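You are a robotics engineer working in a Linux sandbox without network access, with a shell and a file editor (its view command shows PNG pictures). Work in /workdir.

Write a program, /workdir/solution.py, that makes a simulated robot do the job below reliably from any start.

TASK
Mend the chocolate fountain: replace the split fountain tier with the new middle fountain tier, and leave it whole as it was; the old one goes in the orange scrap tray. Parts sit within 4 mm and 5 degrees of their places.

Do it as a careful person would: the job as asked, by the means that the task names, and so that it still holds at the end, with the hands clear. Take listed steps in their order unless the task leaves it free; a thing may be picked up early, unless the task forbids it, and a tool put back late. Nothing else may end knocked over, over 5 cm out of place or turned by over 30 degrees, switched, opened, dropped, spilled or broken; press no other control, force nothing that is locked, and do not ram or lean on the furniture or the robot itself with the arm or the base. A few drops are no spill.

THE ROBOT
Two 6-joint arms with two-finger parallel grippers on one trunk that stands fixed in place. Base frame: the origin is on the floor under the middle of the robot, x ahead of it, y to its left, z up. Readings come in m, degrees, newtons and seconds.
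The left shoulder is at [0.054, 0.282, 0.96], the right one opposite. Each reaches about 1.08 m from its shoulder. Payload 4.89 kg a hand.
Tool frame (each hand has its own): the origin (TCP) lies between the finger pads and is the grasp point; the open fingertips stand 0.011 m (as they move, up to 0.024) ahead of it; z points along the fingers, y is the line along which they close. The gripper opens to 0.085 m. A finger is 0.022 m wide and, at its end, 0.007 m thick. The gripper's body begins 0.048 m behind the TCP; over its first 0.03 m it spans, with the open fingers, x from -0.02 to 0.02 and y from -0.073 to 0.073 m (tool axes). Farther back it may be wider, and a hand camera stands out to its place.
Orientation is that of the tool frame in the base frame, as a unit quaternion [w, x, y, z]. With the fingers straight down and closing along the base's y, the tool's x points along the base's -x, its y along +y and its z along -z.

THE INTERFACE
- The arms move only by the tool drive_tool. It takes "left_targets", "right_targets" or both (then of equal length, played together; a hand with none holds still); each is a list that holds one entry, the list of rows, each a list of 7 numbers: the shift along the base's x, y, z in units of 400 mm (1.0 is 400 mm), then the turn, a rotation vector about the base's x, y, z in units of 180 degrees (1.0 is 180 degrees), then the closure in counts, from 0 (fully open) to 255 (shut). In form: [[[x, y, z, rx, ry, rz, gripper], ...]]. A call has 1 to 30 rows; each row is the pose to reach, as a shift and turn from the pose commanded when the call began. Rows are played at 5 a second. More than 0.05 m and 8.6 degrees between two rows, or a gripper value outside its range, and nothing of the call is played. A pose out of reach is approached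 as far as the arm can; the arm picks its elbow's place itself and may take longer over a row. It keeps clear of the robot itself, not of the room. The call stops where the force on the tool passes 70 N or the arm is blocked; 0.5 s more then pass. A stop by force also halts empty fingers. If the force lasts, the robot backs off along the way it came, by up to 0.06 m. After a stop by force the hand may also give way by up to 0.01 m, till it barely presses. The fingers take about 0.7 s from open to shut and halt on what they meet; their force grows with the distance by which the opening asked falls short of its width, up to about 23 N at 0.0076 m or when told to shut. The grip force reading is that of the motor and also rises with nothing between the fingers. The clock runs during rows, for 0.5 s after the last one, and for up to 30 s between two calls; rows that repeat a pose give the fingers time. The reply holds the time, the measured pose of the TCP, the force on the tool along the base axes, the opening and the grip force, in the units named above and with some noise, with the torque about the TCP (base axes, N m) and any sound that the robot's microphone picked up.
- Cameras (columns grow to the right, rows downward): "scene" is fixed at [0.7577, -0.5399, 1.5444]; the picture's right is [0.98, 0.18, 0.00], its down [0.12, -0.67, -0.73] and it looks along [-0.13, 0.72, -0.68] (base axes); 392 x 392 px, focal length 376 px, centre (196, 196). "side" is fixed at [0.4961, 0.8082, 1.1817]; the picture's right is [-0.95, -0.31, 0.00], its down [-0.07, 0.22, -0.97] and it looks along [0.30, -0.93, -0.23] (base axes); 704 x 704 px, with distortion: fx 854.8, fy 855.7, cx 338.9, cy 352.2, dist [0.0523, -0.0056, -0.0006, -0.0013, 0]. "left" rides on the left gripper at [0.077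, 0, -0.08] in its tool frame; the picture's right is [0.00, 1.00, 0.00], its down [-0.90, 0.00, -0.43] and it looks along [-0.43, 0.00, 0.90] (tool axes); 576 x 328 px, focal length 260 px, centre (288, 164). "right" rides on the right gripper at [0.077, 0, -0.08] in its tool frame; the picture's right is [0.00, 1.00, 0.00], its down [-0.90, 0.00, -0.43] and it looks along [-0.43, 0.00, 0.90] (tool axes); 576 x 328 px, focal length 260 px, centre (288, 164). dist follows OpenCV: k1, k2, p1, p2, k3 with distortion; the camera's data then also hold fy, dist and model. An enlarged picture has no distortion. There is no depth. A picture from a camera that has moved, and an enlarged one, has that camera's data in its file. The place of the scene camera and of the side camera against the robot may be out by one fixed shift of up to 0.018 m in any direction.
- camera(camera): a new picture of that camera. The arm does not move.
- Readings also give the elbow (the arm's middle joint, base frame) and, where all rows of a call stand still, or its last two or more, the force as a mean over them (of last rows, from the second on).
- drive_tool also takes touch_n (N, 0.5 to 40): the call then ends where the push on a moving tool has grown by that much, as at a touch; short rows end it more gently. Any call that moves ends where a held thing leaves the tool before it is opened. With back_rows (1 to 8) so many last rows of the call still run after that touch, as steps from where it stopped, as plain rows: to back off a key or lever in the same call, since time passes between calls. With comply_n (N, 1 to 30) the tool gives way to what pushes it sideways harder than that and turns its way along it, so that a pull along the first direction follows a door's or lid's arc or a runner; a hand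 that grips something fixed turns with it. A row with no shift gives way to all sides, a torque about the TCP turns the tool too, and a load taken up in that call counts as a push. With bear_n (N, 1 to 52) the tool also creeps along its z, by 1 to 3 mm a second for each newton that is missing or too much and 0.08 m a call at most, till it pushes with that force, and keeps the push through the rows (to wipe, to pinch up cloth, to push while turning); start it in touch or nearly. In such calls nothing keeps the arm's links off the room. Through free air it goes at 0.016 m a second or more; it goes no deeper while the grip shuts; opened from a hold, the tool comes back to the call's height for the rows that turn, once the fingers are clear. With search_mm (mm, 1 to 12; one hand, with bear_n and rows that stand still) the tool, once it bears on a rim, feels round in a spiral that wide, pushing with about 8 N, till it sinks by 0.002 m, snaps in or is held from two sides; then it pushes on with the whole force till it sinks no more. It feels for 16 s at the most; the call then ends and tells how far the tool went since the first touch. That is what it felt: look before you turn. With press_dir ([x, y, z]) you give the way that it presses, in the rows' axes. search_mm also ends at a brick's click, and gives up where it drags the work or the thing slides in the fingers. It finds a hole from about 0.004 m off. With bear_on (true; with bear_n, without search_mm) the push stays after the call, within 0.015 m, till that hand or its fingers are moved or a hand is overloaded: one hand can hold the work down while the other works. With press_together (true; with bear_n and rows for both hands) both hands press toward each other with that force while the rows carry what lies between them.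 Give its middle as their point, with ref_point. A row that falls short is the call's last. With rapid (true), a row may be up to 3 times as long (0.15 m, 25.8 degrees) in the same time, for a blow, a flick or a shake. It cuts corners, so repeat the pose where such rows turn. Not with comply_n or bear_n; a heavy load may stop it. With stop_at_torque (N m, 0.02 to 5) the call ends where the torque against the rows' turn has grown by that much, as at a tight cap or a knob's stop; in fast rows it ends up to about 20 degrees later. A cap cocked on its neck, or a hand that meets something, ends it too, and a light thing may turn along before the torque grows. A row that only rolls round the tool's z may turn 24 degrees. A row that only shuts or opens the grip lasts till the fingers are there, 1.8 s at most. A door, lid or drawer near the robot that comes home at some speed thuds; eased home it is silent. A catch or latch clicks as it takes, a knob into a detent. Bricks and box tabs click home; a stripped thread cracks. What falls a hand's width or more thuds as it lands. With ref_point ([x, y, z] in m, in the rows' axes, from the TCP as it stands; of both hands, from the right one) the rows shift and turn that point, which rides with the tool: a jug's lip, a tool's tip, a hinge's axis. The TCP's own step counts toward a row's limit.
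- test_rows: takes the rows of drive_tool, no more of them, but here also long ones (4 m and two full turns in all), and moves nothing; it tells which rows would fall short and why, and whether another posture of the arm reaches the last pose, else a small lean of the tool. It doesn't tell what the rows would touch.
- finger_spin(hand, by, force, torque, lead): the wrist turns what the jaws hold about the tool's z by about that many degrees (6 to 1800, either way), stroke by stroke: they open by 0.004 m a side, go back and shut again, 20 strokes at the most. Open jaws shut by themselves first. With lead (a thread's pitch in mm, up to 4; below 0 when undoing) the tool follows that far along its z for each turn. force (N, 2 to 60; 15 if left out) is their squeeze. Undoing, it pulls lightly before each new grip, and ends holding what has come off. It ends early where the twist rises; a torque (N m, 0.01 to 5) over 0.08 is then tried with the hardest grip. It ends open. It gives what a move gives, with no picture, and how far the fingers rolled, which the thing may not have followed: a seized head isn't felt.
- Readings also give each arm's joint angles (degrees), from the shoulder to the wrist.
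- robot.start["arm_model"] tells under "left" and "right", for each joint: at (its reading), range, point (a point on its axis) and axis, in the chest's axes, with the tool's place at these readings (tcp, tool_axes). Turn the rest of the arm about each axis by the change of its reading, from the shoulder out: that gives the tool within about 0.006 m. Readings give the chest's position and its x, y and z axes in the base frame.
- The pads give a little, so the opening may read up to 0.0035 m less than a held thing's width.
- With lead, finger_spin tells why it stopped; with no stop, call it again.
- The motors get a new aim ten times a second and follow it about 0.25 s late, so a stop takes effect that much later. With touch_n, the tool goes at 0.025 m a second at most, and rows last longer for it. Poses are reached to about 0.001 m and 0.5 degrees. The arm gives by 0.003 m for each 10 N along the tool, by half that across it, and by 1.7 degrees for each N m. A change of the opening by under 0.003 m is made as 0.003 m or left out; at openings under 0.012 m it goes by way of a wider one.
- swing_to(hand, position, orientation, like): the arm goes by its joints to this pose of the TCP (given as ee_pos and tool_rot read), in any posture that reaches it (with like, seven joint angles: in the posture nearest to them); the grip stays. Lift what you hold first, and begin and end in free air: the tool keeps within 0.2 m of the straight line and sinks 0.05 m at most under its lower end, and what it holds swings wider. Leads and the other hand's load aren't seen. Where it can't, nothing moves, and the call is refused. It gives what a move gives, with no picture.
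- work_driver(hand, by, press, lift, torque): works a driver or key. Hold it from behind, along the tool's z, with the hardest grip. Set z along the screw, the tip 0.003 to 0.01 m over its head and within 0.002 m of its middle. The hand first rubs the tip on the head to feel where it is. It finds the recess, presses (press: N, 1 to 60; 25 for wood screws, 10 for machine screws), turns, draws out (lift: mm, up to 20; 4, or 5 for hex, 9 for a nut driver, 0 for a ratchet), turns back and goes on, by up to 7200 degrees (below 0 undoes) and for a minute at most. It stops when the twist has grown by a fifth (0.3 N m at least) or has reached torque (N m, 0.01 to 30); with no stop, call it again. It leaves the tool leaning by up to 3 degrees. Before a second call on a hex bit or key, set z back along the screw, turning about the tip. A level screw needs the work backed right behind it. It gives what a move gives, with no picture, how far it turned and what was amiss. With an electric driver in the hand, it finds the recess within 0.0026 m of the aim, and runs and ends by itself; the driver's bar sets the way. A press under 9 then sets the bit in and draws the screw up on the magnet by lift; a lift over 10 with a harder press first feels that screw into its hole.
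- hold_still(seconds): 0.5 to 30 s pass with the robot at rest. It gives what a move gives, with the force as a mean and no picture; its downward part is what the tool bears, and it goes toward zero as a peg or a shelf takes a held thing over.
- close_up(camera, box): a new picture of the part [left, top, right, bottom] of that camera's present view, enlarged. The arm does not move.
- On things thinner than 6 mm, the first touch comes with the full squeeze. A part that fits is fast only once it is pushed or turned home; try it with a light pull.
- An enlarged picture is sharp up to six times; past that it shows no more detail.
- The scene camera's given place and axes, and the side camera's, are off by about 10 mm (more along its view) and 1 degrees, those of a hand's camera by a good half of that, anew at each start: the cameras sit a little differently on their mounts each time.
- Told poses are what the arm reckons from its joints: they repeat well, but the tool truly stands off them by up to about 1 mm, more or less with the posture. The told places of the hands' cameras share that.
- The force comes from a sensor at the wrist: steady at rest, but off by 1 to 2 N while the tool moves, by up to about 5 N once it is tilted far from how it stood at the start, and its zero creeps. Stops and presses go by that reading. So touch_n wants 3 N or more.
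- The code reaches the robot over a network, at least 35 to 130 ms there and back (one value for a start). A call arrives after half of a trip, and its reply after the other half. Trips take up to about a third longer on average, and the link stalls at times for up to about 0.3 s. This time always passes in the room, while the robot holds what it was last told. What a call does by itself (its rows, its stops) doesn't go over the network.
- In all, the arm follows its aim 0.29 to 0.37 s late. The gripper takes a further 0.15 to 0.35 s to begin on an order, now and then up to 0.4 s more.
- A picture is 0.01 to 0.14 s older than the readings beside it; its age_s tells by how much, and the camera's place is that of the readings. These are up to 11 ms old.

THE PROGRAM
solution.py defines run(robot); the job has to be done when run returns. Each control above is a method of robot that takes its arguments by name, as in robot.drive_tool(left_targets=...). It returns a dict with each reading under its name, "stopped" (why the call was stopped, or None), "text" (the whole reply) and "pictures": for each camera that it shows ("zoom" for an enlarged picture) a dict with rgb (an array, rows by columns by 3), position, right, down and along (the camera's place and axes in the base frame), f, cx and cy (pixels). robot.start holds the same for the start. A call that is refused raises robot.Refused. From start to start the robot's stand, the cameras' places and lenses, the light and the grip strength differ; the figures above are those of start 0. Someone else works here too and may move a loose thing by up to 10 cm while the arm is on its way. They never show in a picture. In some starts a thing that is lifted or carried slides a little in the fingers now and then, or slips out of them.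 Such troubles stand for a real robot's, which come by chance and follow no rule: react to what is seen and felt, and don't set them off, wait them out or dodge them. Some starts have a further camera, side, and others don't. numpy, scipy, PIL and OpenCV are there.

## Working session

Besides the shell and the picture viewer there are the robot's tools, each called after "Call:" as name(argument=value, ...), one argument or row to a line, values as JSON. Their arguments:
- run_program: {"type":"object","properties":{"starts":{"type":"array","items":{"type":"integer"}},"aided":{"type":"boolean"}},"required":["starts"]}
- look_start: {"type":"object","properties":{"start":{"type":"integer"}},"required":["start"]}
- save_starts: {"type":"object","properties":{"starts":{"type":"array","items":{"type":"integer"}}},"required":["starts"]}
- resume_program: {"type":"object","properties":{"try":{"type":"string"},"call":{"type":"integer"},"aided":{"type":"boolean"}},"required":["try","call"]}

Start 0 reads:
time: 0.0
left_ee_pos: [0.4926, 0.2665, 1.2423]
left_tool_rot: [0.001, 0.001, 1.0, 0.0]
left_force: [0.0, 0.0, 0.0]
left_moment: [0.0, 0.0, 0.0]
left_width: 0.0852
left_gripper_force: 0.1
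left_joint angles: [2.6, -5.4, 0.0, 80.4, 75.1, 90.0, 2.5]
left_elbow: [0.0198, 0.4151, 1.383]
right_ee_pos: [0.4708, -0.0651, 1.1882]
right_tool_rot: [0.0, 0.002, 1.0, 0.0]
right_force: [0.0, 0.0, 0.0]
right_moment: [0.0, 0.0, 0.0]
right_width: 0.0852
right_gripper_force: 0.1
right_joint angles: [26.6, 5.0, 0.0, 78.2, 83.1, 90.0, 26.7]
right_elbow: [0.0898, -0.3969, 1.3829]
chest position: [-0.0001, -0.0001, 0.9601]
chest axes: [[1.0, 0.0, 0.0], [0.0, 1.0, 0.0], [0.0, 0.0, 1.0]]
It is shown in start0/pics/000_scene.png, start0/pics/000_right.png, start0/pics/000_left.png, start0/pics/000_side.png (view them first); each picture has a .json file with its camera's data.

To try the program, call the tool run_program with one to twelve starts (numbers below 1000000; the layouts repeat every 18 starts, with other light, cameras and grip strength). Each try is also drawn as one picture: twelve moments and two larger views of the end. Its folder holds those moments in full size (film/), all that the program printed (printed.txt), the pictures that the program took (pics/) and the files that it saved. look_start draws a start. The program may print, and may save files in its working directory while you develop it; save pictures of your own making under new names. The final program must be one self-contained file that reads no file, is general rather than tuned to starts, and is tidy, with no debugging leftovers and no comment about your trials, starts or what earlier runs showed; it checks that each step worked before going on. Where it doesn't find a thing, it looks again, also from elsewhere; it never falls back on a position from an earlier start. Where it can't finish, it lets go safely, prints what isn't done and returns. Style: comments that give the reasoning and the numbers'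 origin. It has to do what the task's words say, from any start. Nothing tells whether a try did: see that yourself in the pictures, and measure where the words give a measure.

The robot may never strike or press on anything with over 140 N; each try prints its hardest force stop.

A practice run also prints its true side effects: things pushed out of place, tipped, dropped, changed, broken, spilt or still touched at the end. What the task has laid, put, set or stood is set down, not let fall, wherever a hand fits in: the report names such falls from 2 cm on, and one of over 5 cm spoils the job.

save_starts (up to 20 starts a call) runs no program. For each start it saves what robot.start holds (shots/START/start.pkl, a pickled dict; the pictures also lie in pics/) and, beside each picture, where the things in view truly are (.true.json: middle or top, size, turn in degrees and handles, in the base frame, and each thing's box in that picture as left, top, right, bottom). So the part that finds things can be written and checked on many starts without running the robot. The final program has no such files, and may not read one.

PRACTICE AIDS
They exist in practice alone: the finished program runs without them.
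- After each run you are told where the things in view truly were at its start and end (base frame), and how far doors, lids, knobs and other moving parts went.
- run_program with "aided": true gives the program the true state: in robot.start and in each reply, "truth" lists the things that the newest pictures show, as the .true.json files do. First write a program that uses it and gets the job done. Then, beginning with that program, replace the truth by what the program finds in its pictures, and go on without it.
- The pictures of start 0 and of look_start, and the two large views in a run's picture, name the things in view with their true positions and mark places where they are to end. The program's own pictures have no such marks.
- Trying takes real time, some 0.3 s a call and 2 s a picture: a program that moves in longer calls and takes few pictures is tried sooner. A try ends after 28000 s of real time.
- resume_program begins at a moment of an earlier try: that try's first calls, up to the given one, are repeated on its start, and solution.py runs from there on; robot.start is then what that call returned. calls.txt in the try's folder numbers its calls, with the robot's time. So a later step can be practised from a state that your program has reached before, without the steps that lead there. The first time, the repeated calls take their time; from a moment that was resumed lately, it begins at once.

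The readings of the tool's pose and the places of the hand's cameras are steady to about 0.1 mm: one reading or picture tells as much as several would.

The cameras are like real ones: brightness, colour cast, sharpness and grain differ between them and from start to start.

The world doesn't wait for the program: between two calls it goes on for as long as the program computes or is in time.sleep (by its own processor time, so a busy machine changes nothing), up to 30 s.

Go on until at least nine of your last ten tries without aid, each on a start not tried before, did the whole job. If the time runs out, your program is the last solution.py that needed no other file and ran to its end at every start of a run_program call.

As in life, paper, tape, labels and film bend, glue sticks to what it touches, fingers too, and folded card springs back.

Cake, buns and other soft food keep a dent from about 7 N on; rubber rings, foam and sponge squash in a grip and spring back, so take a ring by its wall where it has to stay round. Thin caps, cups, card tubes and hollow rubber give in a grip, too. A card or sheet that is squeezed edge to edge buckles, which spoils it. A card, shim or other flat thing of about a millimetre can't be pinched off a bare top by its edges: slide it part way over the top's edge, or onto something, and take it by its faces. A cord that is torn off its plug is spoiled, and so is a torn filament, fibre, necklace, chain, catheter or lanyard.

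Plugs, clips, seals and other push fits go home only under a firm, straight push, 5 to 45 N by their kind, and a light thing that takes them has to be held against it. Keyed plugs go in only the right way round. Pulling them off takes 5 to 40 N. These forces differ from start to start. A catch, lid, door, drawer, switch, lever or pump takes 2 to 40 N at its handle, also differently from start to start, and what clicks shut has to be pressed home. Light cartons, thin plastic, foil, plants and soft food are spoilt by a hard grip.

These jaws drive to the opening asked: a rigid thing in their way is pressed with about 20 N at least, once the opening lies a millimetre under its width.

```bash
cd /workdir; ls -laR . | head -50; cat start0/pics/*.json; nproc; free -g; python3 -c "import cv2, scipy, numpy; print(cv2.__version__, scipy.__version__, numpy.__version__)"
```

```text
.:
total 16
drwxr-xr-x  4 agent agent 4096 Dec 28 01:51 .
drwxr-xr-x 22 root  root  4096 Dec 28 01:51 ..
drwxr-xr-x  2 agent agent 4096 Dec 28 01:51 pics
drwxr-xr-x  3 agent agent 4096 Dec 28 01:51 start0

./pics:
total 8
drwxr-xr-x 2 agent agent 4096 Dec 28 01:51 .
drwxr-xr-x 4 agent agent 4096 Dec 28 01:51 ..

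./start0:
total 12
drwxr-xr-x 3 agent agent 4096 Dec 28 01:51 .
drwxr-xr-x 4 agent agent 4096 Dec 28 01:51 ..
drwxr-xr-x 2 agent agent 4096 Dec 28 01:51 pics

./start0/pics:
total 1448
drwxr-xr-x 2 agent agent   4096 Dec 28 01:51 .
drwxr-xr-x 3 agent agent   4096 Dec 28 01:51 ..
-rw-r--r-- 1 agent agent    196 Jan  1  1970 000_left.json
-rw-r--r-- 1 agent agent 294667 Jan  1  1970 000_left.png
-rw-r--r-- 1 agent agent    196 Jan  1  1970 000_right.json
-rw-r--r-- 1 agent agent 260910 Jan  1  1970 000_right.png
-rw-r--r-- 1 agent agent    197 Jan  1  1970 000_scene.json
-rw-r--r-- 1 agent agent 238101 Jan  1  1970 000_scene.png
-rw-r--r-- 1 agent agent    278 Jan  1  1970 000_side.json
-rw-r--r-- 1 agent agent 657518 Jan  1  1970 000_side.png
{"position": [0.4162, 0.2665, 1.3224], "right": [0.0026, 1.0, -0.0009], "down": [0.9022, -0.002, 0.4315], "along": [0.4315, -0.0019, -0.9022], "f": 259.7, "cx": 288.0, "cy": 164.0, "age_s": 0.044}{"position": [0.3937, -0.0648, 1.2689], "right": [0.004, 1.0, -0.0013], "down": [0.9029, -0.003, 0.4298], "along": [0.4298, -0.0029, -0.9029], "f": 259.7, "cx": 288.0, "cy": 164.0, "age_s": 0.041}{"position": [0.7577, -0.5399, 1.5444], "right": [0.9837, 0.1797, 0.0], "down": [0.123, -0.6737, -0.7287], "along": [-0.1309, 0.7168, -0.6849], "f": 375.9, "cx": 196.0, "cy": 196.0, "age_s": 0.039}{"position": [0.4961, 0.8082, 1.1817], "right": [-0.9507, -0.3103, 0.0], "down": [-0.0706, 0.2165, -0.9737], "along": [0.3021, -0.9257, -0.2277], "f": 854.8, "cx": 338.9, "cy": 352.2, "fy": 855.7, "dist": [0.0523, -0.0056, -0.0006, -0.0013, 0], "model": "radial", "age_s": 0.02}2
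               total        used        free      shared  buff/cache   available
Mem:               3           0           3           0           0           3
Swap:              0           0           0
4.12.0 1.16.1 2.3.5
```

View /workdir/start0/pics/000_scene.png

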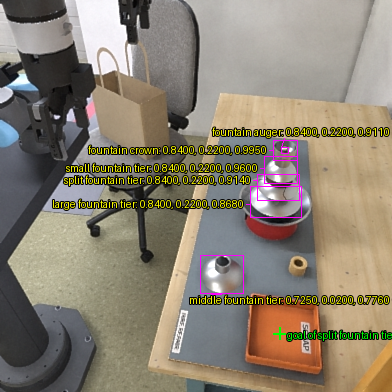

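View /workdir/start0/pics/000_side.png

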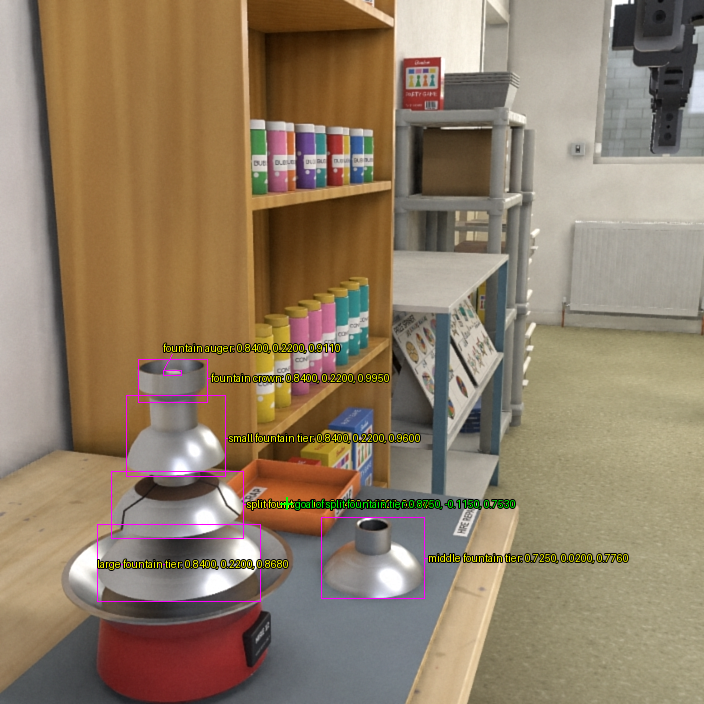

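View /workdir/start0/pics/000_left.png

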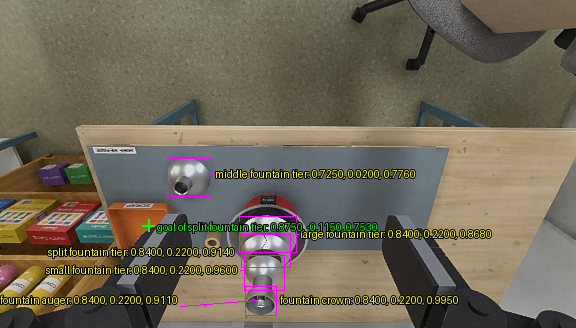

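View /workdir/start0/pics/000_right.png

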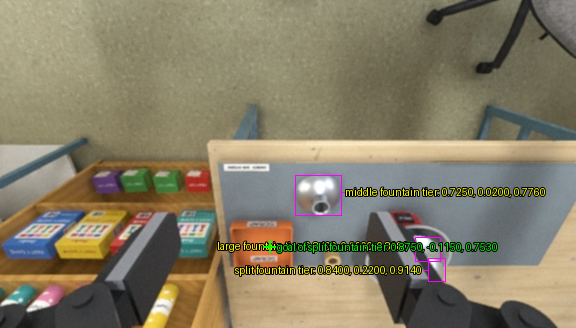

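Call:
save_starts(
  starts=[0,1,2,3,4,5,6,7,8,9,10,11,12,13,14,15,16,17],
)

```text
shots/0: start.pkl, pics/000_scene.true.json, pics/000_right.true.json, pics/000_left.true.json, pics/000_side.true.json
shots/1: start.pkl, pics/000_scene.true.json, pics/000_right.true.json, pics/000_left.true.json, pics/000_side.true.json
shots/2: start.pkl, pics/000_scene.true.json, pics/000_right.true.json, pics/000_left.true.json, pics/000_side.true.json
shots/3: start.pkl, pics/000_scene.true.json, pics/000_right.true.json, pics/000_left.true.json, pics/000_side.true.json
shots/4: start.pkl, pics/000_scene.true.json, pics/000_right.true.json, pics/000_left.true.json, pics/000_side.true.json
shots/5: start.pkl, pics/000_scene.true.json, pics/000_right.true.json, pics/000_left.true.json, pics/000_side.true.json
shots/6: start.pkl, pics/000_scene.true.json, pics/000_right.true.json, pics/000_left.true.json, pics/000_side.true.json
shots/7: start.pkl, pics/000_scene.true.json, pics/000_right.true.json, pics/000_left.true.json, pics/000_side.true.json
shots/8: start.pkl, pics/000_scene.true.json, pics/000_right.true.json, pics/000_left.true.json, pics/000_side.true.json
shots/9: start.pkl, pics/000_scene.true.json, pics/000_right.true.json, pics/000_left.true.json, pics/000_side.true.json
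shots/10: start.pkl, pics/000_scene.true.json, pics/000_right.true.json, pics/000_left.true.json, pics/000_side.true.json
shots/11: start.pkl, pics/000_scene.true.json, pics/000_right.true.json, pics/000_left.true.json, pics/000_side.true.json
shots/12: start.pkl, pics/000_scene.true.json, pics/000_right.true.json, pics/000_left.true.json, pics/000_side.true.json
shots/13: start.pkl, pics/000_scene.true.json, pics/000_right.true.json, pics/000_left.true.json, pics/000_side.true.json
shots/14: start.pkl, pics/000_scene.true.json, pics/000_right.true.json, pics/000_left.true.json, pics/000_side.true.json
shots/15: start.pkl, pics/000_scene.true.json, pics/000_right.true.json, pics/000_left.true.json, pics/000_side.true.json
shots/16: start.pkl, pics/000_scene.true.json, pics/000_right.true.json, pics/000_left.true.json, pics/000_side.true.json
shots/17: start.pkl, pics/000_scene.true.json, pics/000_right.true.json, pics/000_left.true.json, pics/000_side.true.json
```

```bash
cd /workdir; ls -R shots/0; cat shots/0/pics/000_scene.true.json; echo; python3 -c "
import pickle
d=pickle.load(open('shots/0/start.pkl','rb'))
for k,v in d.items():
    if k=='pictures':
        for c,p in v.items(): print(c,{a:(b if a!='rgb' else b.shape) for a,b in p.items()})
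    else: print(k, repr(v))
"
```

```text
shots/0:
pics
start.pkl

shots/0/pics:
000_left.json
000_left.png
000_left.true.json
000_right.json
000_right.png
000_right.true.json
000_scene.json
000_scene.png
000_scene.true.json
000_side.json
000_side.png
000_side.true.json
{"time_s": 0.0, "things": [{"name": "large fountain tier", "centre": [0.84, 0.22, 0.868], "size": [0.136, 0.136, 0.054], "yaw": -90.0, "tilt": 0, "foot_top_z": [0.841, 0.895], "box": [250, 186, 301, 217]}, {"name": "middle fountain tier", "centre": [0.725, 0.02, 0.776], "size": [0.108, 0.108, 0.054], "yaw": -90.0, "tilt": 0, "foot_top_z": [0.749, 0.803], "box": [200, 255, 243, 293]}, {"name": "small fountain tier", "centre": [0.84, 0.22, 0.96], "size": [0.08, 0.08, 0.054], "yaw": -90.0, "tilt": 0, "foot_top_z": [0.933, 0.987], "box": [264, 156, 297, 183]}, {"name": "fountain auger", "centre": [0.84, 0.22, 0.911], "size": [0.021, 0.021, 0.192], "yaw": -90.0, "tilt": 0, "foot_top_z": [0.815, 1.007], "box": [281, 147, 288, 153]}, {"name": "fountain crown", "centre": [0.84, 0.22, 0.995], "size": [0.054, 0.051, 0.032], "yaw": -90.0, "tilt": 0, "foot_top_z": [0.979, 1.011], "box": [273, 140, 297, 160]}, {"name": "split fountain tier", "centre": [0.84, 0.22, 0.914], "size": [0.108, 0.108, 0.054], "yaw": -90.0, "tilt": 0, "foot_top_z": [0.887, 0.941], "box": [257, 174, 299, 200]}, {"name": "orange scrap tray", "top": [0.875, -0.115, 0.753], "size": [0.14, 0.14], "yaw": -90.0}]}
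stopped None
text 'time: 0.0\nleft_ee_pos: [0.4926, 0.2665, 1.2423]\nleft_tool_rot: [0.001, 0.001, 1.0, 0.0]\nleft_force: [0.0, 0.0, 0.0]\nleft_moment: [0.0, 0.0, 0.0]\nleft_width: 0.0852\nleft_gripper_force: 0.1\nleft_joint angles: [2.6, -5.4, 0.0, 80.4, 75.1, 90.0, 2.5]\nleft_elbow: [0.0198, 0.4151, 1.383]\nright_ee_pos: [0.4708, -0.0651, 1.1882]\nright_tool_rot: [0.0, 0.002, 1.0, 0.0]\nright_force: [0.0, 0.0, 0.0]\nright_moment: [0.0, 0.0, 0.0]\nright_width: 0.0852\nright_gripper_force: 0.1\nright_joint angles: [26.6, 5.0, 0.0, 78.2, 83.1, 90.0, 26.7]\nright_elbow: [0.0898, -0.3969, 1.3829]\nchest position: [-0.0001, -0.0001, 0.9601]\nchest axes: [[1.0, 0.0, 0.0], [0.0, 1.0, 0.0], [0.0, 0.0, 1.0]]'
time 0.0
left_ee_pos [0.4926, 0.2665, 1.2423]
left_tool_rot [0.001, 0.001, 1.0, 0.0]
left_force [0.0, 0.0, 0.0]
left_moment [0.0, 0.0, 0.0]
left_width 0.0852
left_gripper_force 0.1
left_joint angles [2.6, -5.4, 0.0, 80.4, 75.1, 90.0, 2.5]
left_elbow [0.0198, 0.4151, 1.383]
right_ee_pos [0.4708, -0.0651, 1.1882]
right_tool_rot [0.0, 0.002, 1.0, 0.0]
right_force [0.0, 0.0, 0.0]
right_moment [0.0, 0.0, 0.0]
right_width 0.0852
right_gripper_force 0.1
right_joint angles [26.6, 5.0, 0.0, 78.2, 83.1, 90.0, 26.7]
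right_elbow [0.0898, -0.3969, 1.3829]
chest position [-0.0001, -0.0001, 0.9601]
chest axes [[1.0, 0.0, 0.0], [0.0, 1.0, 0.0], [0.0, 0.0, 1.0]]
scene {'position': array([ 0.7577, -0.5399,  1.5444]), 'right': array([0.9837, 0.1797, 0.    ]), 'down': array([ 0.123 , -0.6737, -0.7287]), 'along': array([-0.1309,  0.7168, -0.6849]), 'f': 375.9, 'cx': 196.0, 'cy': 196.0, 'age_s': 0.039, 'rgb': (392, 392, 3)}
right {'position': array([ 0.3937, -0.0648,  1.2689]), 'right': array([ 0.004 ,  1.    , -0.0013]), 'down': array([ 0.9029, -0.003 ,  0.4298]), 'along': array([ 0.4298, -0.0029, -0.9029]), 'f': 259.7, 'cx': 288.0, 'cy': 164.0, 'age_s': 0.041, 'rgb': (328, 576, 3)}
left {'position': array([0.4162, 0.2665, 1.3224]), 'right': array([ 2.6e-03,  1.0e+00, -9.0e-04]), 'down': array([ 0.9022, -0.002 ,  0.4315]), 'along': array([ 0.4315, -0.0019, -0.9022]), 'f': 259.7, 'cx': 288.0, 'cy': 164.0, 'age_s': 0.044, 'rgb': (328, 576, 3)}
side {'position': array([0.4961, 0.8082, 1.1817]), 'right': array([-0.9507, -0.3103,  0.    ]), 'down': array([-0.0706,  0.2165, -0.9737]), 'along': array([ 0.3021, -0.9257, -0.2277]), 'f': 854.8, 'cx': 338.9, 'cy': 352.2, 'fy': 855.7, 'dist': array([ 0.0523, -0.0056, -0.0006, -0.0013,  0.    ]), 'model': 'radial', 'age_s': 0.02, 'rgb': (704, 704, 3)}
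arm_model {'left': {'at': [2.59, -5.39, 0.0, 80.45, 75.13, 90.02, 2.51], 'range': [[-170.0, 170.0], [-95.0, 112.0], [0.0, 0.0], [2.0, 164.0], [-66.0, 273.0], [-170.0, 170.0], [-175.0, 175.0]], 'point': [[0.06, 0.42, 0.0], [0.0538, 0.2821, 0.0], [0.0538, 0.2821, 0.0], [0.0198, 0.4148, 0.4231], [0.3982, 0.3977, 0.5242], [0.3924, 0.2709, 0.5242], [0.4924, 0.2664, 0.4243]], 'axis': [[0.0, 0.0, -1.0], [0.0451, 0.999, 0.0], [0.0, 0.0, 0.0], [0.0451, 0.999, 0.0], [-0.0451, -0.999, 0.0], [0.999, -0.0451, 0.0012], [-0.0012, -0.0003, 1.0]], 'slides': [False, False, False, False, False, False, False], 'tcp': [0.4926, 0.2664, 0.2823], 'tool_axes': [[-1.0, 0.0013, -0.0012], [0.0013, 1.0, 0.0003], [0.0012, 0.0003, -1.0]]}, 'right': {'at': [26.55, 4.98, 0.0, 78.16, 83.12, 90.0, 26.71], 'range': [[-170.0, 170.0], [-95.0, 112.0], [0.0, 0.0], [2.0, 164.0], [-66.0, 273.0], [-170.0, 170.0], [-175.0, 175.0]], 'point': [[0.06, -0.42, 0.0], [-0.0017, -0.2966, 0.0], [-0.0017, -0.2966, 0.0], [0.0899, -0.3973, 0.4234], [0.438, -0.2233, 0.4702], [0.3812, -0.1097, 0.4702], [0.4707, -0.065, 0.3702]], 'axis': [[0.0, 0.0, 1.0], [-0.447, 0.8945, 0.0], [0.0, 0.0, 0.0], [-0.447, 0.8945, 0.0], [0.447, -0.8945, 0.0], [-0.8945, -0.447, 0.0003], [-0.0003, -0.0001, -1.0]], 'slides': [False, False, False, False, False, False, False], 'tcp': [0.4706, -0.065, 0.2282], 'tool_axes': [[-1.0, 0.0028, 0.0003], [0.0028, 1.0, -0.0001], [-0.0003, -0.0001, -1.0]]}}
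```

```bash
cd /workdir; python3 -c "
import json,glob,pickle
for s in range(18):
    seen={}
    for f in glob.glob(f'shots/{s}/pics/*.true.json'):
        j=json.load(open(f))
        items=j if isinstance(j,list) else j.get('things',j)
        for t in items:
            seen[t['name']]=t
    d=pickle.load(open(f'shots/{s}/start.pkl','rb'))
    print(s, list(d['pictures']), d['left_ee_pos'], d['right_ee_pos'], d['chest position'])
    for n,t in sorted(seen.items()): print('   ',{k:v for k,v in t.items() if k!='box'})
"
```

```text
0 ['scene', 'right', 'left', 'side'] [0.4926, 0.2665, 1.2423] [0.4708, -0.0651, 1.1882] [-0.0001, -0.0001, 0.9601]
    {'name': 'fountain auger', 'centre': [0.84, 0.22, 0.911], 'size': [0.021, 0.021, 0.192], 'yaw': -90.0, 'tilt': 0, 'foot_top_z': [0.815, 1.007]}
    {'name': 'fountain crown', 'centre': [0.84, 0.22, 0.995], 'size': [0.054, 0.051, 0.032], 'yaw': -90.0, 'tilt': 0, 'foot_top_z': [0.979, 1.011]}
    {'name': 'large fountain tier', 'centre': [0.84, 0.22, 0.868], 'size': [0.136, 0.136, 0.054], 'yaw': -90.0, 'tilt': 0, 'foot_top_z': [0.841, 0.895]}
    {'name': 'middle fountain tier', 'centre': [0.725, 0.02, 0.776], 'size': [0.108, 0.108, 0.054], 'yaw': -90.0, 'tilt': 0, 'foot_top_z': [0.749, 0.803]}
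    {'name': 'orange scrap tray', 'top': [0.875, -0.115, 0.753], 'size': [0.14, 0.14], 'yaw': -90.0}
    {'name': 'small fountain tier', 'centre': [0.84, 0.22, 0.96], 'size': [0.08, 0.08, 0.054], 'yaw': -90.0, 'tilt': 0, 'foot_top_z': [0.933, 0.987]}
    {'name': 'split fountain tier', 'centre': [0.84, 0.22, 0.914], 'size': [0.108, 0.108, 0.054], 'yaw': -90.0, 'tilt': 0, 'foot_top_z': [0.887, 0.941]}
1 ['scene', 'right', 'left', 'side'] [0.4317, 0.195, 1.261] [0.5101, -0.2334, 1.2082] [0.0001, 0.0, 0.9598]
    {'name': 'fountain auger', 'centre': [0.84, 0.12, 0.911], 'size': [0.021, 0.021, 0.192], 'yaw': -90.0, 'tilt': 0, 'foot_top_z': [0.815, 1.007]}
    {'name': 'fountain crown', 'centre': [0.84, 0.12, 0.995], 'size': [0.054, 0.051, 0.032], 'yaw': -90.0, 'tilt': 0, 'foot_top_z': [0.979, 1.011]}
    {'name': 'large fountain tier', 'centre': [0.84, 0.12, 0.868], 'size': [0.136, 0.136, 0.054], 'yaw': -90.0, 'tilt': 0, 'foot_top_z': [0.841, 0.895]}
    {'name': 'middle fountain tier', 'centre': [0.725, -0.08, 0.776], 'size': [0.108, 0.108, 0.054], 'yaw': -90.0, 'tilt': 0, 'foot_top_z': [0.749, 0.803]}
    {'name': 'orange scrap tray', 'top': [0.875, -0.215, 0.753], 'size': [0.14, 0.14], 'yaw': -90.0}
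    {'name': 'small fountain tier', 'centre': [0.84, 0.12, 0.96], 'size': [0.08, 0.08, 0.054], 'yaw': -90.0, 'tilt': 0, 'foot_top_z': [0.933, 0.987]}
    {'name': 'split fountain tier', 'centre': [0.84, 0.12, 0.914], 'size': [0.108, 0.108, 0.054], 'yaw': -90.0, 'tilt': 0, 'foot_top_z': [0.887, 0.941]}
2 ['scene', 'right', 'left', 'side'] [0.4597, 0.3218, 1.2673] [0.3712, -0.113, 1.2487] [-0.0001, -0.0001, 0.9601]
    {'name': 'fountain auger', 'centre': [0.84, 0.17, 0.911], 'size': [0.021, 0.021, 0.192], 'yaw': -90.0, 'tilt': 0, 'foot_top_z': [0.815, 1.007]}
    {'name': 'fountain crown', 'centre': [0.84, 0.17, 0.995], 'size': [0.054, 0.051, 0.032], 'yaw': -90.0, 'tilt': 0, 'foot_top_z': [0.979, 1.011]}
    {'name': 'large fountain tier', 'centre': [0.84, 0.17, 0.868], 'size': [0.136, 0.136, 0.054], 'yaw': -90.0, 'tilt': 0, 'foot_top_z': [0.841, 0.895]}
    {'name': 'middle fountain tier', 'centre': [0.725, -0.03, 0.776], 'size': [0.108, 0.108, 0.054], 'yaw': -90.0, 'tilt': 0, 'foot_top_z': [0.749, 0.803]}
    {'name': 'orange scrap tray', 'top': [0.875, -0.165, 0.753], 'size': [0.14, 0.14], 'yaw': -90.0}
    {'name': 'small fountain tier', 'centre': [0.84, 0.17, 0.96], 'size': [0.08, 0.08, 0.054], 'yaw': -90.0, 'tilt': 0, 'foot_top_z': [0.933, 0.987]}
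    {'name': 'split fountain tier', 'centre': [0.84, 0.17, 0.914], 'size': [0.108, 0.108, 0.054], 'yaw': -90.0, 'tilt': 0, 'foot_top_z': [0.887, 0.941]}
3 ['scene', 'right', 'left', 'side'] [0.5225, 0.3365, 1.24] [0.4532, -0.1398, 1.2089] [0.0, 0.0, 0.9601]
    {'name': 'fountain auger', 'centre': [0.84, 0.22, 0.911], 'size': [0.021, 0.021, 0.192], 'yaw': -90.0, 'tilt': 0, 'foot_top_z': [0.815, 1.007]}
    {'name': 'fountain crown', 'centre': [0.84, 0.22, 0.995], 'size': [0.054, 0.051, 0.032], 'yaw': -90.0, 'tilt': 0, 'foot_top_z': [0.979, 1.011]}
    {'name': 'large fountain tier', 'centre': [0.84, 0.22, 0.868], 'size': [0.136, 0.136, 0.054], 'yaw': -90.0, 'tilt': 0, 'foot_top_z': [0.841, 0.895]}
    {'name': 'middle fountain tier', 'centre': [0.725, 0.02, 0.776], 'size': [0.108, 0.108, 0.054], 'yaw': -90.0, 'tilt': 0, 'foot_top_z': [0.749, 0.803]}
    {'name': 'orange scrap tray', 'top': [0.875, -0.115, 0.753], 'size': [0.14, 0.14], 'yaw': -90.0}
    {'name': 'small fountain tier', 'centre': [0.84, 0.22, 0.96], 'size': [0.08, 0.08, 0.054], 'yaw': -90.0, 'tilt': 0, 'foot_top_z': [0.933, 0.987]}
    {'name': 'split fountain tier', 'centre': [0.84, 0.22, 0.914], 'size': [0.108, 0.108, 0.054], 'yaw': -90.0, 'tilt': 0, 'foot_top_z': [0.887, 0.941]}
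4 ['scene', 'right', 'left', 'side'] [0.424, 0.2126, 1.2488] [0.3717, -0.1104, 1.2406] [0.0, -0.0, 0.9599]
    {'name': 'fountain auger', 'centre': [0.84, 0.12, 0.911], 'size': [0.021, 0.021, 0.192], 'yaw': -90.0, 'tilt': 0, 'foot_top_z': [0.815, 1.007]}
    {'name': 'fountain crown', 'centre': [0.84, 0.12, 0.995], 'size': [0.054, 0.051, 0.032], 'yaw': -90.0, 'tilt': 0, 'foot_top_z': [0.979, 1.011]}
    {'name': 'large fountain tier', 'centre': [0.84, 0.12, 0.868], 'size': [0.136, 0.136, 0.054], 'yaw': -90.0, 'tilt': 0, 'foot_top_z': [0.841, 0.895]}
    {'name': 'middle fountain tier', 'centre': [0.725, -0.08, 0.776], 'size': [0.108, 0.108, 0.054], 'yaw': -90.0, 'tilt': 0, 'foot_top_z': [0.749, 0.803]}
    {'name': 'orange scrap tray', 'top': [0.875, -0.215, 0.753], 'size': [0.14, 0.14], 'yaw': -90.0}
    {'name': 'small fountain tier', 'centre': [0.84, 0.12, 0.96], 'size': [0.08, 0.08, 0.054], 'yaw': -90.0, 'tilt': 0, 'foot_top_z': [0.933, 0.987]}
    {'name': 'split fountain tier', 'centre': [0.84, 0.12, 0.914], 'size': [0.108, 0.108, 0.054], 'yaw': -90.0, 'tilt': 0, 'foot_top_z': [0.887, 0.941]}
5 ['scene', 'right', 'left', 'side'] [0.5057, 0.2419, 1.1651] [0.4624, -0.105, 1.2153] [0.0, -0.0001, 0.96]
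    {'name': 'fountain auger', 'centre': [0.84, 0.17, 0.911], 'size': [0.021, 0.021, 0.192], 'yaw': -90.0, 'tilt': 0, 'foot_top_z': [0.815, 1.007]}
    {'name': 'fountain crown', 'centre': [0.84, 0.17, 0.995], 'size': [0.054, 0.051, 0.032], 'yaw': -90.0, 'tilt': 0, 'foot_top_z': [0.979, 1.011]}
    {'name': 'large fountain tier', 'centre': [0.84, 0.17, 0.868], 'size': [0.136, 0.136, 0.054], 'yaw': -90.0, 'tilt': 0, 'foot_top_z': [0.841, 0.895]}
    {'name': 'middle fountain tier', 'centre': [0.725, -0.03, 0.776], 'size': [0.108, 0.108, 0.054], 'yaw': -90.0, 'tilt': 0, 'foot_top_z': [0.749, 0.803]}
    {'name': 'orange scrap tray', 'top': [0.875, -0.165, 0.753], 'size': [0.14, 0.14], 'yaw': -90.0}
    {'name': 'small fountain tier', 'centre': [0.84, 0.17, 0.96], 'size': [0.08, 0.08, 0.054], 'yaw': -90.0, 'tilt': 0, 'foot_top_z': [0.933, 0.987]}
    {'name': 'split fountain tier', 'centre': [0.84, 0.17, 0.914], 'size': [0.108, 0.108, 0.054], 'yaw': -90.0, 'tilt': 0, 'foot_top_z': [0.887, 0.941]}
6 ['scene', 'right', 'left', 'side'] [0.5846, 0.3894, 1.1924] [0.3822, -0.0644, 1.243] [0.0001, 0.0, 0.9599]
    {'name': 'fountain auger', 'centre': [0.84, 0.22, 0.911], 'size': [0.021, 0.021, 0.192], 'yaw': -90.0, 'tilt': 0, 'foot_top_z': [0.815, 1.007]}
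    {'name': 'fountain crown', 'centre': [0.84, 0.22, 0.995], 'size': [0.054, 0.051, 0.032], 'yaw': -90.0, 'tilt': 0, 'foot_top_z': [0.979, 1.011]}
    {'name': 'large fountain tier', 'centre': [0.84, 0.22, 0.868], 'size': [0.136, 0.136, 0.054], 'yaw': -90.0, 'tilt': 0, 'foot_top_z': [0.841, 0.895]}
    {'name': 'middle fountain tier', 'centre': [0.725, 0.02, 0.776], 'size': [0.108, 0.108, 0.054], 'yaw': -90.0, 'tilt': 0, 'foot_top_z': [0.749, 0.803]}
    {'name': 'orange scrap tray', 'top': [0.875, -0.115, 0.753], 'size': [0.14, 0.14], 'yaw': -90.0}
    {'name': 'small fountain tier', 'centre': [0.84, 0.22, 0.96], 'size': [0.08, 0.08, 0.054], 'yaw': -90.0, 'tilt': 0, 'foot_top_z': [0.933, 0.987]}
    {'name': 'split fountain tier', 'centre': [0.84, 0.22, 0.914], 'size': [0.108, 0.108, 0.054], 'yaw': -90.0, 'tilt': 0, 'foot_top_z': [0.887, 0.941]}
7 ['scene', 'right', 'left', 'side'] [0.441, 0.174, 1.231] [0.4406, -0.1778, 1.2306] [-0.0, 0.0003, 0.9601]
    {'name': 'fountain auger', 'centre': [0.84, 0.12, 0.911], 'size': [0.021, 0.021, 0.192], 'yaw': -90.0, 'tilt': 0, 'foot_top_z': [0.815, 1.007]}
    {'name': 'fountain crown', 'centre': [0.84, 0.12, 0.995], 'size': [0.054, 0.051, 0.032], 'yaw': -90.0, 'tilt': 0, 'foot_top_z': [0.979, 1.011]}
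    {'name': 'large fountain tier', 'centre': [0.84, 0.12, 0.868], 'size': [0.136, 0.136, 0.054], 'yaw': -90.0, 'tilt': 0, 'foot_top_z': [0.841, 0.895]}
    {'name': 'middle fountain tier', 'centre': [0.725, -0.08, 0.776], 'size': [0.108, 0.108, 0.054], 'yaw': -90.0, 'tilt': 0, 'foot_top_z': [0.749, 0.803]}
    {'name': 'orange scrap tray', 'top': [0.875, -0.215, 0.753], 'size': [0.14, 0.14], 'yaw': -90.0}
    {'name': 'small fountain tier', 'centre': [0.84, 0.12, 0.96], 'size': [0.08, 0.08, 0.054], 'yaw': -90.0, 'tilt': 0, 'foot_top_z': [0.933, 0.987]}
    {'name': 'split fountain tier', 'centre': [0.84, 0.12, 0.914], 'size': [0.108, 0.108, 0.054], 'yaw': -90.0, 'tilt': 0, 'foot_top_z': [0.887, 0.941]}
8 ['scene', 'right', 'left', 'side'] [0.4901, 0.2713, 1.1852] [0.3788, -0.0843, 1.2222] [-0.0001, -0.0003, 0.96]
    {'name': 'fountain auger', 'centre': [0.84, 0.17, 0.911], 'size': [0.021, 0.021, 0.192], 'yaw': -90.0, 'tilt': 0, 'foot_top_z': [0.815, 1.007]}
    {'name': 'fountain crown', 'centre': [0.84, 0.17, 0.995], 'size': [0.054, 0.051, 0.032], 'yaw': -90.0, 'tilt': 0, 'foot_top_z': [0.979, 1.011]}
    {'name': 'large fountain tier', 'centre': [0.84, 0.17, 0.868], 'size': [0.136, 0.136, 0.054], 'yaw': -90.0, 'tilt': 0, 'foot_top_z': [0.841, 0.895]}
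    {'name': 'middle fountain tier', 'centre': [0.725, -0.03, 0.776], 'size': [0.108, 0.108, 0.054], 'yaw': -90.0, 'tilt': 0, 'foot_top_z': [0.749, 0.803]}
    {'name': 'orange scrap tray', 'top': [0.875, -0.165, 0.753], 'size': [0.14, 0.14], 'yaw': -90.0}
    {'name': 'small fountain tier', 'centre': [0.84, 0.17, 0.96], 'size': [0.08, 0.08, 0.054], 'yaw': -90.0, 'tilt': 0, 'foot_top_z': [0.933, 0.987]}
    {'name': 'split fountain tier', 'centre': [0.84, 0.17, 0.914], 'size': [0.108, 0.108, 0.054], 'yaw': -90.0, 'tilt': 0, 'foot_top_z': [0.887, 0.941]}
9 ['scene', 'right', 'left', 'side'] [0.4773, 0.2937, 1.2325] [0.4595, -0.1181, 1.2226] [0.0001, 0.0002, 0.96]
    {'name': 'fountain auger', 'centre': [0.84, 0.22, 0.911], 'size': [0.021, 0.021, 0.192], 'yaw': -90.0, 'tilt': 0, 'foot_top_z': [0.815, 1.007]}
    {'name': 'fountain crown', 'centre': [0.84, 0.22, 0.995], 'size': [0.054, 0.051, 0.032], 'yaw': -90.0, 'tilt': 0, 'foot_top_z': [0.979, 1.011]}
    {'name': 'large fountain tier', 'centre': [0.84, 0.22, 0.868], 'size': [0.136, 0.136, 0.054], 'yaw': -90.0, 'tilt': 0, 'foot_top_z': [0.841, 0.895]}
    {'name': 'middle fountain tier', 'centre': [0.725, 0.02, 0.776], 'size': [0.108, 0.108, 0.054], 'yaw': -90.0, 'tilt': 0, 'foot_top_z': [0.749, 0.803]}
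    {'name': 'orange scrap tray', 'top': [0.875, -0.115, 0.753], 'size': [0.14, 0.14], 'yaw': -90.0}
    {'name': 'small fountain tier', 'centre': [0.84, 0.22, 0.96], 'size': [0.08, 0.08, 0.054], 'yaw': -90.0, 'tilt': 0, 'foot_top_z': [0.933, 0.987]}
    {'name': 'split fountain tier', 'centre': [0.84, 0.22, 0.914], 'size': [0.108, 0.108, 0.054], 'yaw': -90.0, 'tilt': 0, 'foot_top_z': [0.887, 0.941]}
10 ['scene', 'right', 'left', 'side'] [0.4843, 0.2839, 1.241] [0.5242, -0.2004, 1.1868] [0.0001, 0.0001, 0.9601]
    {'name': 'fountain auger', 'centre': [0.84, 0.12, 0.911], 'size': [0.021, 0.021, 0.192], 'yaw': -90.0, 'tilt': 0, 'foot_top_z': [0.815, 1.007]}
    {'name': 'fountain crown', 'centre': [0.84, 0.12, 0.995], 'size': [0.054, 0.051, 0.032], 'yaw': -90.0, 'tilt': 0, 'foot_top_z': [0.979, 1.011]}
    {'name': 'large fountain tier', 'centre': [0.84, 0.12, 0.868], 'size': [0.136, 0.136, 0.054], 'yaw': -90.0, 'tilt': 0, 'foot_top_z': [0.841, 0.895]}
    {'name': 'middle fountain tier', 'centre': [0.725, -0.08, 0.776], 'size': [0.108, 0.108, 0.054], 'yaw': -90.0, 'tilt': 0, 'foot_top_z': [0.749, 0.803]}
    {'name': 'orange scrap tray', 'top': [0.875, -0.215, 0.753], 'size': [0.14, 0.14], 'yaw': -90.0}
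    {'name': 'small fountain tier', 'centre': [0.84, 0.12, 0.96], 'size': [0.08, 0.08, 0.054], 'yaw': -90.0, 'tilt': 0, 'foot_top_z': [0.933, 0.987]}
    {'name': 'split fountain tier', 'centre': [0.84, 0.12, 0.914], 'size': [0.108, 0.108, 0.054], 'yaw': -90.0, 'tilt': 0, 'foot_top_z': [0.887, 0.941]}
11 ['scene', 'right', 'left', 'side'] [0.547, 0.2479, 1.1975] [0.4497, -0.1534, 1.2147] [0.0002, 0.0, 0.96]
    {'name': 'fountain auger', 'centre': [0.84, 0.17, 0.911], 'size': [0.021, 0.021, 0.192], 'yaw': -90.0, 'tilt': 0, 'foot_top_z': [0.815, 1.007]}
    {'name': 'fountain crown', 'centre': [0.84, 0.17, 0.995], 'size': [0.054, 0.051, 0.032], 'yaw': -90.0, 'tilt': 0, 'foot_top_z': [0.979, 1.011]}
    {'name': 'large fountain tier', 'centre': [0.84, 0.17, 0.868], 'size': [0.136, 0.136, 0.054], 'yaw': -90.0, 'tilt': 0, 'foot_top_z': [0.841, 0.895]}
    {'name': 'middle fountain tier', 'centre': [0.725, -0.03, 0.776], 'size': [0.108, 0.108, 0.054], 'yaw': -90.0, 'tilt': 0, 'foot_top_z': [0.749, 0.803]}
    {'name': 'orange scrap tray', 'top': [0.875, -0.165, 0.753], 'size': [0.14, 0.14], 'yaw': -90.0}
    {'name': 'small fountain tier', 'centre': [0.84, 0.17, 0.96], 'size': [0.08, 0.08, 0.054], 'yaw': -90.0, 'tilt': 0, 'foot_top_z': [0.933, 0.987]}
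    {'name': 'split fountain tier', 'centre': [0.84, 0.17, 0.914], 'size': [0.108, 0.108, 0.054], 'yaw': -90.0, 'tilt': 0, 'foot_top_z': [0.887, 0.941]}
12 ['scene', 'right', 'left', 'side'] [0.4367, 0.3513, 1.2056] [0.3852, -0.0482, 1.1915] [0.0, -0.0, 0.96]
    {'name': 'fountain auger', 'centre': [0.84, 0.22, 0.911], 'size': [0.021, 0.021, 0.192], 'yaw': -90.0, 'tilt': 0, 'foot_top_z': [0.815, 1.007]}
    {'name': 'fountain crown', 'centre': [0.84, 0.22, 0.995], 'size': [0.054, 0.051, 0.032], 'yaw': -90.0, 'tilt': 0, 'foot_top_z': [0.979, 1.011]}
    {'name': 'large fountain tier', 'centre': [0.84, 0.22, 0.868], 'size': [0.136, 0.136, 0.054], 'yaw': -90.0, 'tilt': 0, 'foot_top_z': [0.841, 0.895]}
    {'name': 'middle fountain tier', 'centre': [0.725, 0.02, 0.776], 'size': [0.108, 0.108, 0.054], 'yaw': -90.0, 'tilt': 0, 'foot_top_z': [0.749, 0.803]}
    {'name': 'orange scrap tray', 'top': [0.875, -0.115, 0.753], 'size': [0.14, 0.14], 'yaw': -90.0}
    {'name': 'small fountain tier', 'centre': [0.84, 0.22, 0.96], 'size': [0.08, 0.08, 0.054], 'yaw': -90.0, 'tilt': 0, 'foot_top_z': [0.933, 0.987]}
    {'name': 'split fountain tier', 'centre': [0.84, 0.22, 0.914], 'size': [0.108, 0.108, 0.054], 'yaw': -90.0, 'tilt': 0, 'foot_top_z': [0.887, 0.941]}
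13 ['scene', 'right', 'left', 'side'] [0.5766, 0.2636, 1.165] [0.4545, -0.1374, 1.197] [0.0, -0.0002, 0.96]
    {'name': 'fountain auger', 'centre': [0.84, 0.12, 0.911], 'size': [0.021, 0.021, 0.192], 'yaw': -90.0, 'tilt': 0, 'foot_top_z': [0.815, 1.007]}
    {'name': 'fountain crown', 'centre': [0.84, 0.12, 0.995], 'size': [0.054, 0.051, 0.032], 'yaw': -90.0, 'tilt': 0, 'foot_top_z': [0.979, 1.011]}
    {'name': 'large fountain tier', 'centre': [0.84, 0.12, 0.868], 'size': [0.136, 0.136, 0.054], 'yaw': -90.0, 'tilt': 0, 'foot_top_z': [0.841, 0.895]}
    {'name': 'middle fountain tier', 'centre': [0.725, -0.08, 0.776], 'size': [0.108, 0.108, 0.054], 'yaw': -90.0, 'tilt': 0, 'foot_top_z': [0.749, 0.803]}
    {'name': 'orange scrap tray', 'top': [0.875, -0.215, 0.753], 'size': [0.14, 0.14], 'yaw': -90.0}
    {'name': 'small fountain tier', 'centre': [0.84, 0.12, 0.96], 'size': [0.08, 0.08, 0.054], 'yaw': -90.0, 'tilt': 0, 'foot_top_z': [0.933, 0.987]}
    {'name': 'split fountain tier', 'centre': [0.84, 0.12, 0.914], 'size': [0.108, 0.108, 0.054], 'yaw': -90.0, 'tilt': 0, 'foot_top_z': [0.887, 0.941]}
14 ['scene', 'right', 'left', 'side'] [0.5263, 0.3708, 1.2304] [0.3716, -0.1107, 1.2552] [0.0, 0.0, 0.9601]
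    {'name': 'fountain auger', 'centre': [0.84, 0.17, 0.911], 'size': [0.021, 0.021, 0.192], 'yaw': -90.0, 'tilt': 0, 'foot_top_z': [0.815, 1.007]}
    {'name': 'fountain crown', 'centre': [0.84, 0.17, 0.995], 'size': [0.054, 0.051, 0.032], 'yaw': -90.0, 'tilt': 0, 'foot_top_z': [0.979, 1.011]}
    {'name': 'large fountain tier', 'centre': [0.84, 0.17, 0.868], 'size': [0.136, 0.136, 0.054], 'yaw': -90.0, 'tilt': 0, 'foot_top_z': [0.841, 0.895]}
    {'name': 'middle fountain tier', 'centre': [0.725, -0.03, 0.776], 'size': [0.108, 0.108, 0.054], 'yaw': -90.0, 'tilt': 0, 'foot_top_z': [0.749, 0.803]}
    {'name': 'orange scrap tray', 'top': [0.875, -0.165, 0.753], 'size': [0.14, 0.14], 'yaw': -90.0}
    {'name': 'small fountain tier', 'centre': [0.84, 0.17, 0.96], 'size': [0.08, 0.08, 0.054], 'yaw': -90.0, 'tilt': 0, 'foot_top_z': [0.933, 0.987]}
    {'name': 'split fountain tier', 'centre': [0.84, 0.17, 0.914], 'size': [0.108, 0.108, 0.054], 'yaw': -90.0, 'tilt': 0, 'foot_top_z': [0.887, 0.941]}
15 ['scene', 'right', 'left', 'side'] [0.494, 0.2645, 1.2179] [0.3852, -0.0461, 1.2654] [0.0001, 0.0001, 0.96]
    {'name': 'fountain auger', 'centre': [0.84, 0.22, 0.911], 'size': [0.021, 0.021, 0.192], 'yaw': -90.0, 'tilt': 0, 'foot_top_z': [0.815, 1.007]}
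    {'name': 'fountain crown', 'centre': [0.84, 0.22, 0.995], 'size': [0.054, 0.051, 0.032], 'yaw': -90.0, 'tilt': 0, 'foot_top_z': [0.979, 1.011]}
    {'name': 'large fountain tier', 'centre': [0.84, 0.22, 0.868], 'size': [0.136, 0.136, 0.054], 'yaw': -90.0, 'tilt': 0, 'foot_top_z': [0.841, 0.895]}
    {'name': 'middle fountain tier', 'centre': [0.725, 0.02, 0.776], 'size': [0.108, 0.108, 0.054], 'yaw': -90.0, 'tilt': 0, 'foot_top_z': [0.749, 0.803]}
    {'name': 'orange scrap tray', 'top': [0.875, -0.115, 0.753], 'size': [0.14, 0.14], 'yaw': -90.0}
    {'name': 'small fountain tier', 'centre': [0.84, 0.22, 0.96], 'size': [0.08, 0.08, 0.054], 'yaw': -90.0, 'tilt': 0, 'foot_top_z': [0.933, 0.987]}
    {'name': 'split fountain tier', 'centre': [0.84, 0.22, 0.914], 'size': [0.108, 0.108, 0.054], 'yaw': -90.0, 'tilt': 0, 'foot_top_z': [0.887, 0.941]}
16 ['scene', 'right', 'left', 'side'] [0.5113, 0.2285, 1.198] [0.5079, -0.2365, 1.1673] [-0.0001, 0.0, 0.96]
    {'name': 'fountain auger', 'centre': [0.84, 0.12, 0.911], 'size': [0.021, 0.021, 0.192], 'yaw': -90.0, 'tilt': 0, 'foot_top_z': [0.815, 1.007]}
    {'name': 'fountain crown', 'centre': [0.84, 0.12, 0.995], 'size': [0.054, 0.051, 0.032], 'yaw': -90.0, 'tilt': 0, 'foot_top_z': [0.979, 1.011]}
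    {'name': 'large fountain tier', 'centre': [0.84, 0.12, 0.868], 'size': [0.136, 0.136, 0.054], 'yaw': -90.0, 'tilt': 0, 'foot_top_z': [0.841, 0.895]}
    {'name': 'middle fountain tier', 'centre': [0.725, -0.08, 0.776], 'size': [0.108, 0.108, 0.054], 'yaw': -90.0, 'tilt': 0, 'foot_top_z': [0.749, 0.803]}
    {'name': 'orange scrap tray', 'top': [0.875, -0.215, 0.753], 'size': [0.14, 0.14], 'yaw': -90.0}
    {'name': 'small fountain tier', 'centre': [0.84, 0.12, 0.96], 'size': [0.08, 0.08, 0.054], 'yaw': -90.0, 'tilt': 0, 'foot_top_z': [0.933, 0.987]}
    {'name': 'split fountain tier', 'centre': [0.84, 0.12, 0.914], 'size': [0.108, 0.108, 0.054], 'yaw': -90.0, 'tilt': 0, 'foot_top_z': [0.887, 0.941]}
17 ['scene', 'right', 'left', 'side'] [0.4119, 0.2357, 1.2577] [0.4476, -0.1572, 1.2169] [-0.0001, -0.0, 0.9599]
    {'name': 'fountain auger', 'centre': [0.84, 0.17, 0.911], 'size': [0.021, 0.021, 0.192], 'yaw': -90.0, 'tilt': 0, 'foot_top_z': [0.815, 1.007]}
    {'name': 'fountain crown', 'centre': [0.84, 0.17, 0.995], 'size': [0.054, 0.051, 0.032], 'yaw': -90.0, 'tilt': 0, 'foot_top_z': [0.979, 1.011]}
    {'name': 'large fountain tier', 'centre': [0.84, 0.17, 0.868], 'size': [0.136, 0.136, 0.054], 'yaw': -90.0, 'tilt': 0, 'foot_top_z': [0.841, 0.895]}
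    {'name': 'middle fountain tier', 'centre': [0.725, -0.03, 0.776], 'size': [0.108, 0.108, 0.054], 'yaw': -90.0, 'tilt': 0, 'foot_top_z': [0.749, 0.803]}
    {'name': 'orange scrap tray', 'top': [0.875, -0.165, 0.753], 'size': [0.14, 0.14], 'yaw': -90.0}
    {'name': 'small fountain tier', 'centre': [0.84, 0.17, 0.96], 'size': [0.08, 0.08, 0.054], 'yaw': -90.0, 'tilt': 0, 'foot_top_z': [0.933, 0.987]}
    {'name': 'split fountain tier', 'centre': [0.84, 0.17, 0.914], 'size': [0.108, 0.108, 0.054], 'yaw': -90.0, 'tilt': 0, 'foot_top_z': [0.887, 0.941]}
```

```bash
cd /workdir; mkdir -p v; python3 -c "
import pickle,numpy as np,cv2
from PIL import Image
for cam,n,sc in (('scene',6,0.8),('side',6,0.45),('left',4,0.8)):
    ims=[]
    for s in range(18):
        d=pickle.load(open(f'shots/{s}/start.pkl','rb'))
        im=d['pictures'][cam]['rgb']
        print(cam,s,im.shape,d['pictures'][cam]['position'],d['pictures'][cam]['f'])
        if cam=='left': im=cv2.resize(im,(460,262))
        else: im=cv2.resize(im,(320,320))
        ims.append(im)
    while len(ims)%n: ims.append(ims[0]*0)
    Image.fromarray(np.vstack([np.hstack(ims[i:i+n]) for i in range(0,len(ims),n)])).save(f'v/all_{cam}.png')
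"
```

```text
scene 0 (392, 392, 3) [ 0.7577 -0.5399  1.5444] 375.9
scene 1 (392, 392, 3) [ 0.7137 -0.7029  1.5453] 390.2
scene 2 (392, 392, 3) [ 0.4541 -0.4342  1.6765] 525.6
scene 3 (392, 392, 3) [ 0.8216 -0.4706  1.589 ] 349.3
scene 4 (392, 392, 3) [ 0.6815 -0.9807  1.7239] 538.5
scene 5 (392, 392, 3) [ 0.318  -0.5151  1.4136] 445.5
scene 6 (392, 392, 3) [ 0.8576 -0.4536  1.5775] 359.6
scene 7 (392, 392, 3) [ 0.9021 -0.9381  1.7368] 536.4
scene 8 (392, 392, 3) [ 0.7143 -0.6468  1.4326] 417.1
scene 9 (392, 392, 3) [ 0.6175 -0.6135  1.4666] 446.5
scene 10 (392, 392, 3) [ 0.8722 -0.7342  1.4049] 376.5
scene 11 (392, 392, 3) [ 0.5389 -0.9323  1.6132] 538.5
scene 12 (392, 392, 3) [ 0.6981 -0.6015  1.4575] 383.9
scene 13 (392, 392, 3) [ 0.9415 -0.5714  1.4686] 370.1
scene 14 (392, 392, 3) [ 0.6637 -0.609   1.4983] 390.9
scene 15 (392, 392, 3) [0.3773 0.9924 1.6208] 538.5
scene 16 (392, 392, 3) [ 0.4043 -0.5391  1.5259] 505.3
scene 17 (392, 392, 3) [ 0.3424 -0.9572  1.6481] 538.5
side 0 (704, 704, 3) [0.4961 0.8082 1.1817] 854.8
side 1 (704, 704, 3) [0.5749 0.7554 1.2718] 963.8
side 2 (704, 704, 3) [0.1859 0.6638 1.3347] 961.0
side 3 (704, 704, 3) [0.8943 0.833  1.2262] 829.6
side 4 (704, 704, 3) [-0.0392  1.2564  1.6084] 969.2
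side 5 (704, 704, 3) [0.4655 0.6927 1.2496] 810.6
side 6 (704, 704, 3) [0.0206 0.5577 1.2435] 729.6
side 7 (704, 704, 3) [0.328  0.9702 1.4607] 969.2
side 8 (704, 704, 3) [0.5203 1.0867 1.3938] 969.2
side 9 (704, 704, 3) [0.2168 0.686  1.1995] 746.8
side 10 (704, 704, 3) [0.2468 0.6438 1.3138] 912.8
side 11 (704, 704, 3) [0.7727 0.7778 1.1432] 896.7
side 12 (704, 704, 3) [0.3746 0.7026 1.4595] 969.2
side 13 (704, 704, 3) [0.8828 0.7103 1.2258] 887.8
side 14 (704, 704, 3) [0.2835 0.7858 1.2173] 950.4
side 15 (704, 704, 3) [0.9489 0.7457 1.3111] 784.2
side 16 (704, 704, 3) [0.2539 0.5958 1.2194] 801.9
side 17 (704, 704, 3) [0.935  0.7804 1.2371] 739.3
left 0 (328, 576, 3) [0.4162 0.2665 1.3224] 259.7
left 1 (328, 576, 3) [0.3544 0.1943 1.3415] 259.7
left 2 (328, 576, 3) [0.3828 0.3222 1.3474] 259.7
left 3 (328, 576, 3) [0.446  0.3358 1.3202] 259.7
left 4 (328, 576, 3) [0.347  0.2114 1.3294] 259.7
left 5 (328, 576, 3) [0.4289 0.2428 1.2456] 259.7
left 6 (328, 576, 3) [0.5079 0.3884 1.2727] 259.7
left 7 (328, 576, 3) [0.3638 0.1733 1.3112] 259.7
left 8 (328, 576, 3) [0.4128 0.2721 1.2654] 259.7
left 9 (328, 576, 3) [0.401  0.2936 1.3131] 259.7
left 10 (328, 576, 3) [0.4068 0.2842 1.3213] 259.7
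left 11 (328, 576, 3) [0.4709 0.248  1.2776] 259.7
left 12 (328, 576, 3) [0.3594 0.3514 1.2859] 259.7
left 13 (328, 576, 3) [0.4991 0.2637 1.2451] 259.7
left 14 (328, 576, 3) [0.4501 0.3706 1.3106] 259.7
left 15 (328, 576, 3) [0.4165 0.2642 1.2985] 259.7
left 16 (328, 576, 3) [0.4349 0.2293 1.2784] 259.7
left 17 (328, 576, 3) [0.3359 0.2357 1.338 ] 259.7
```

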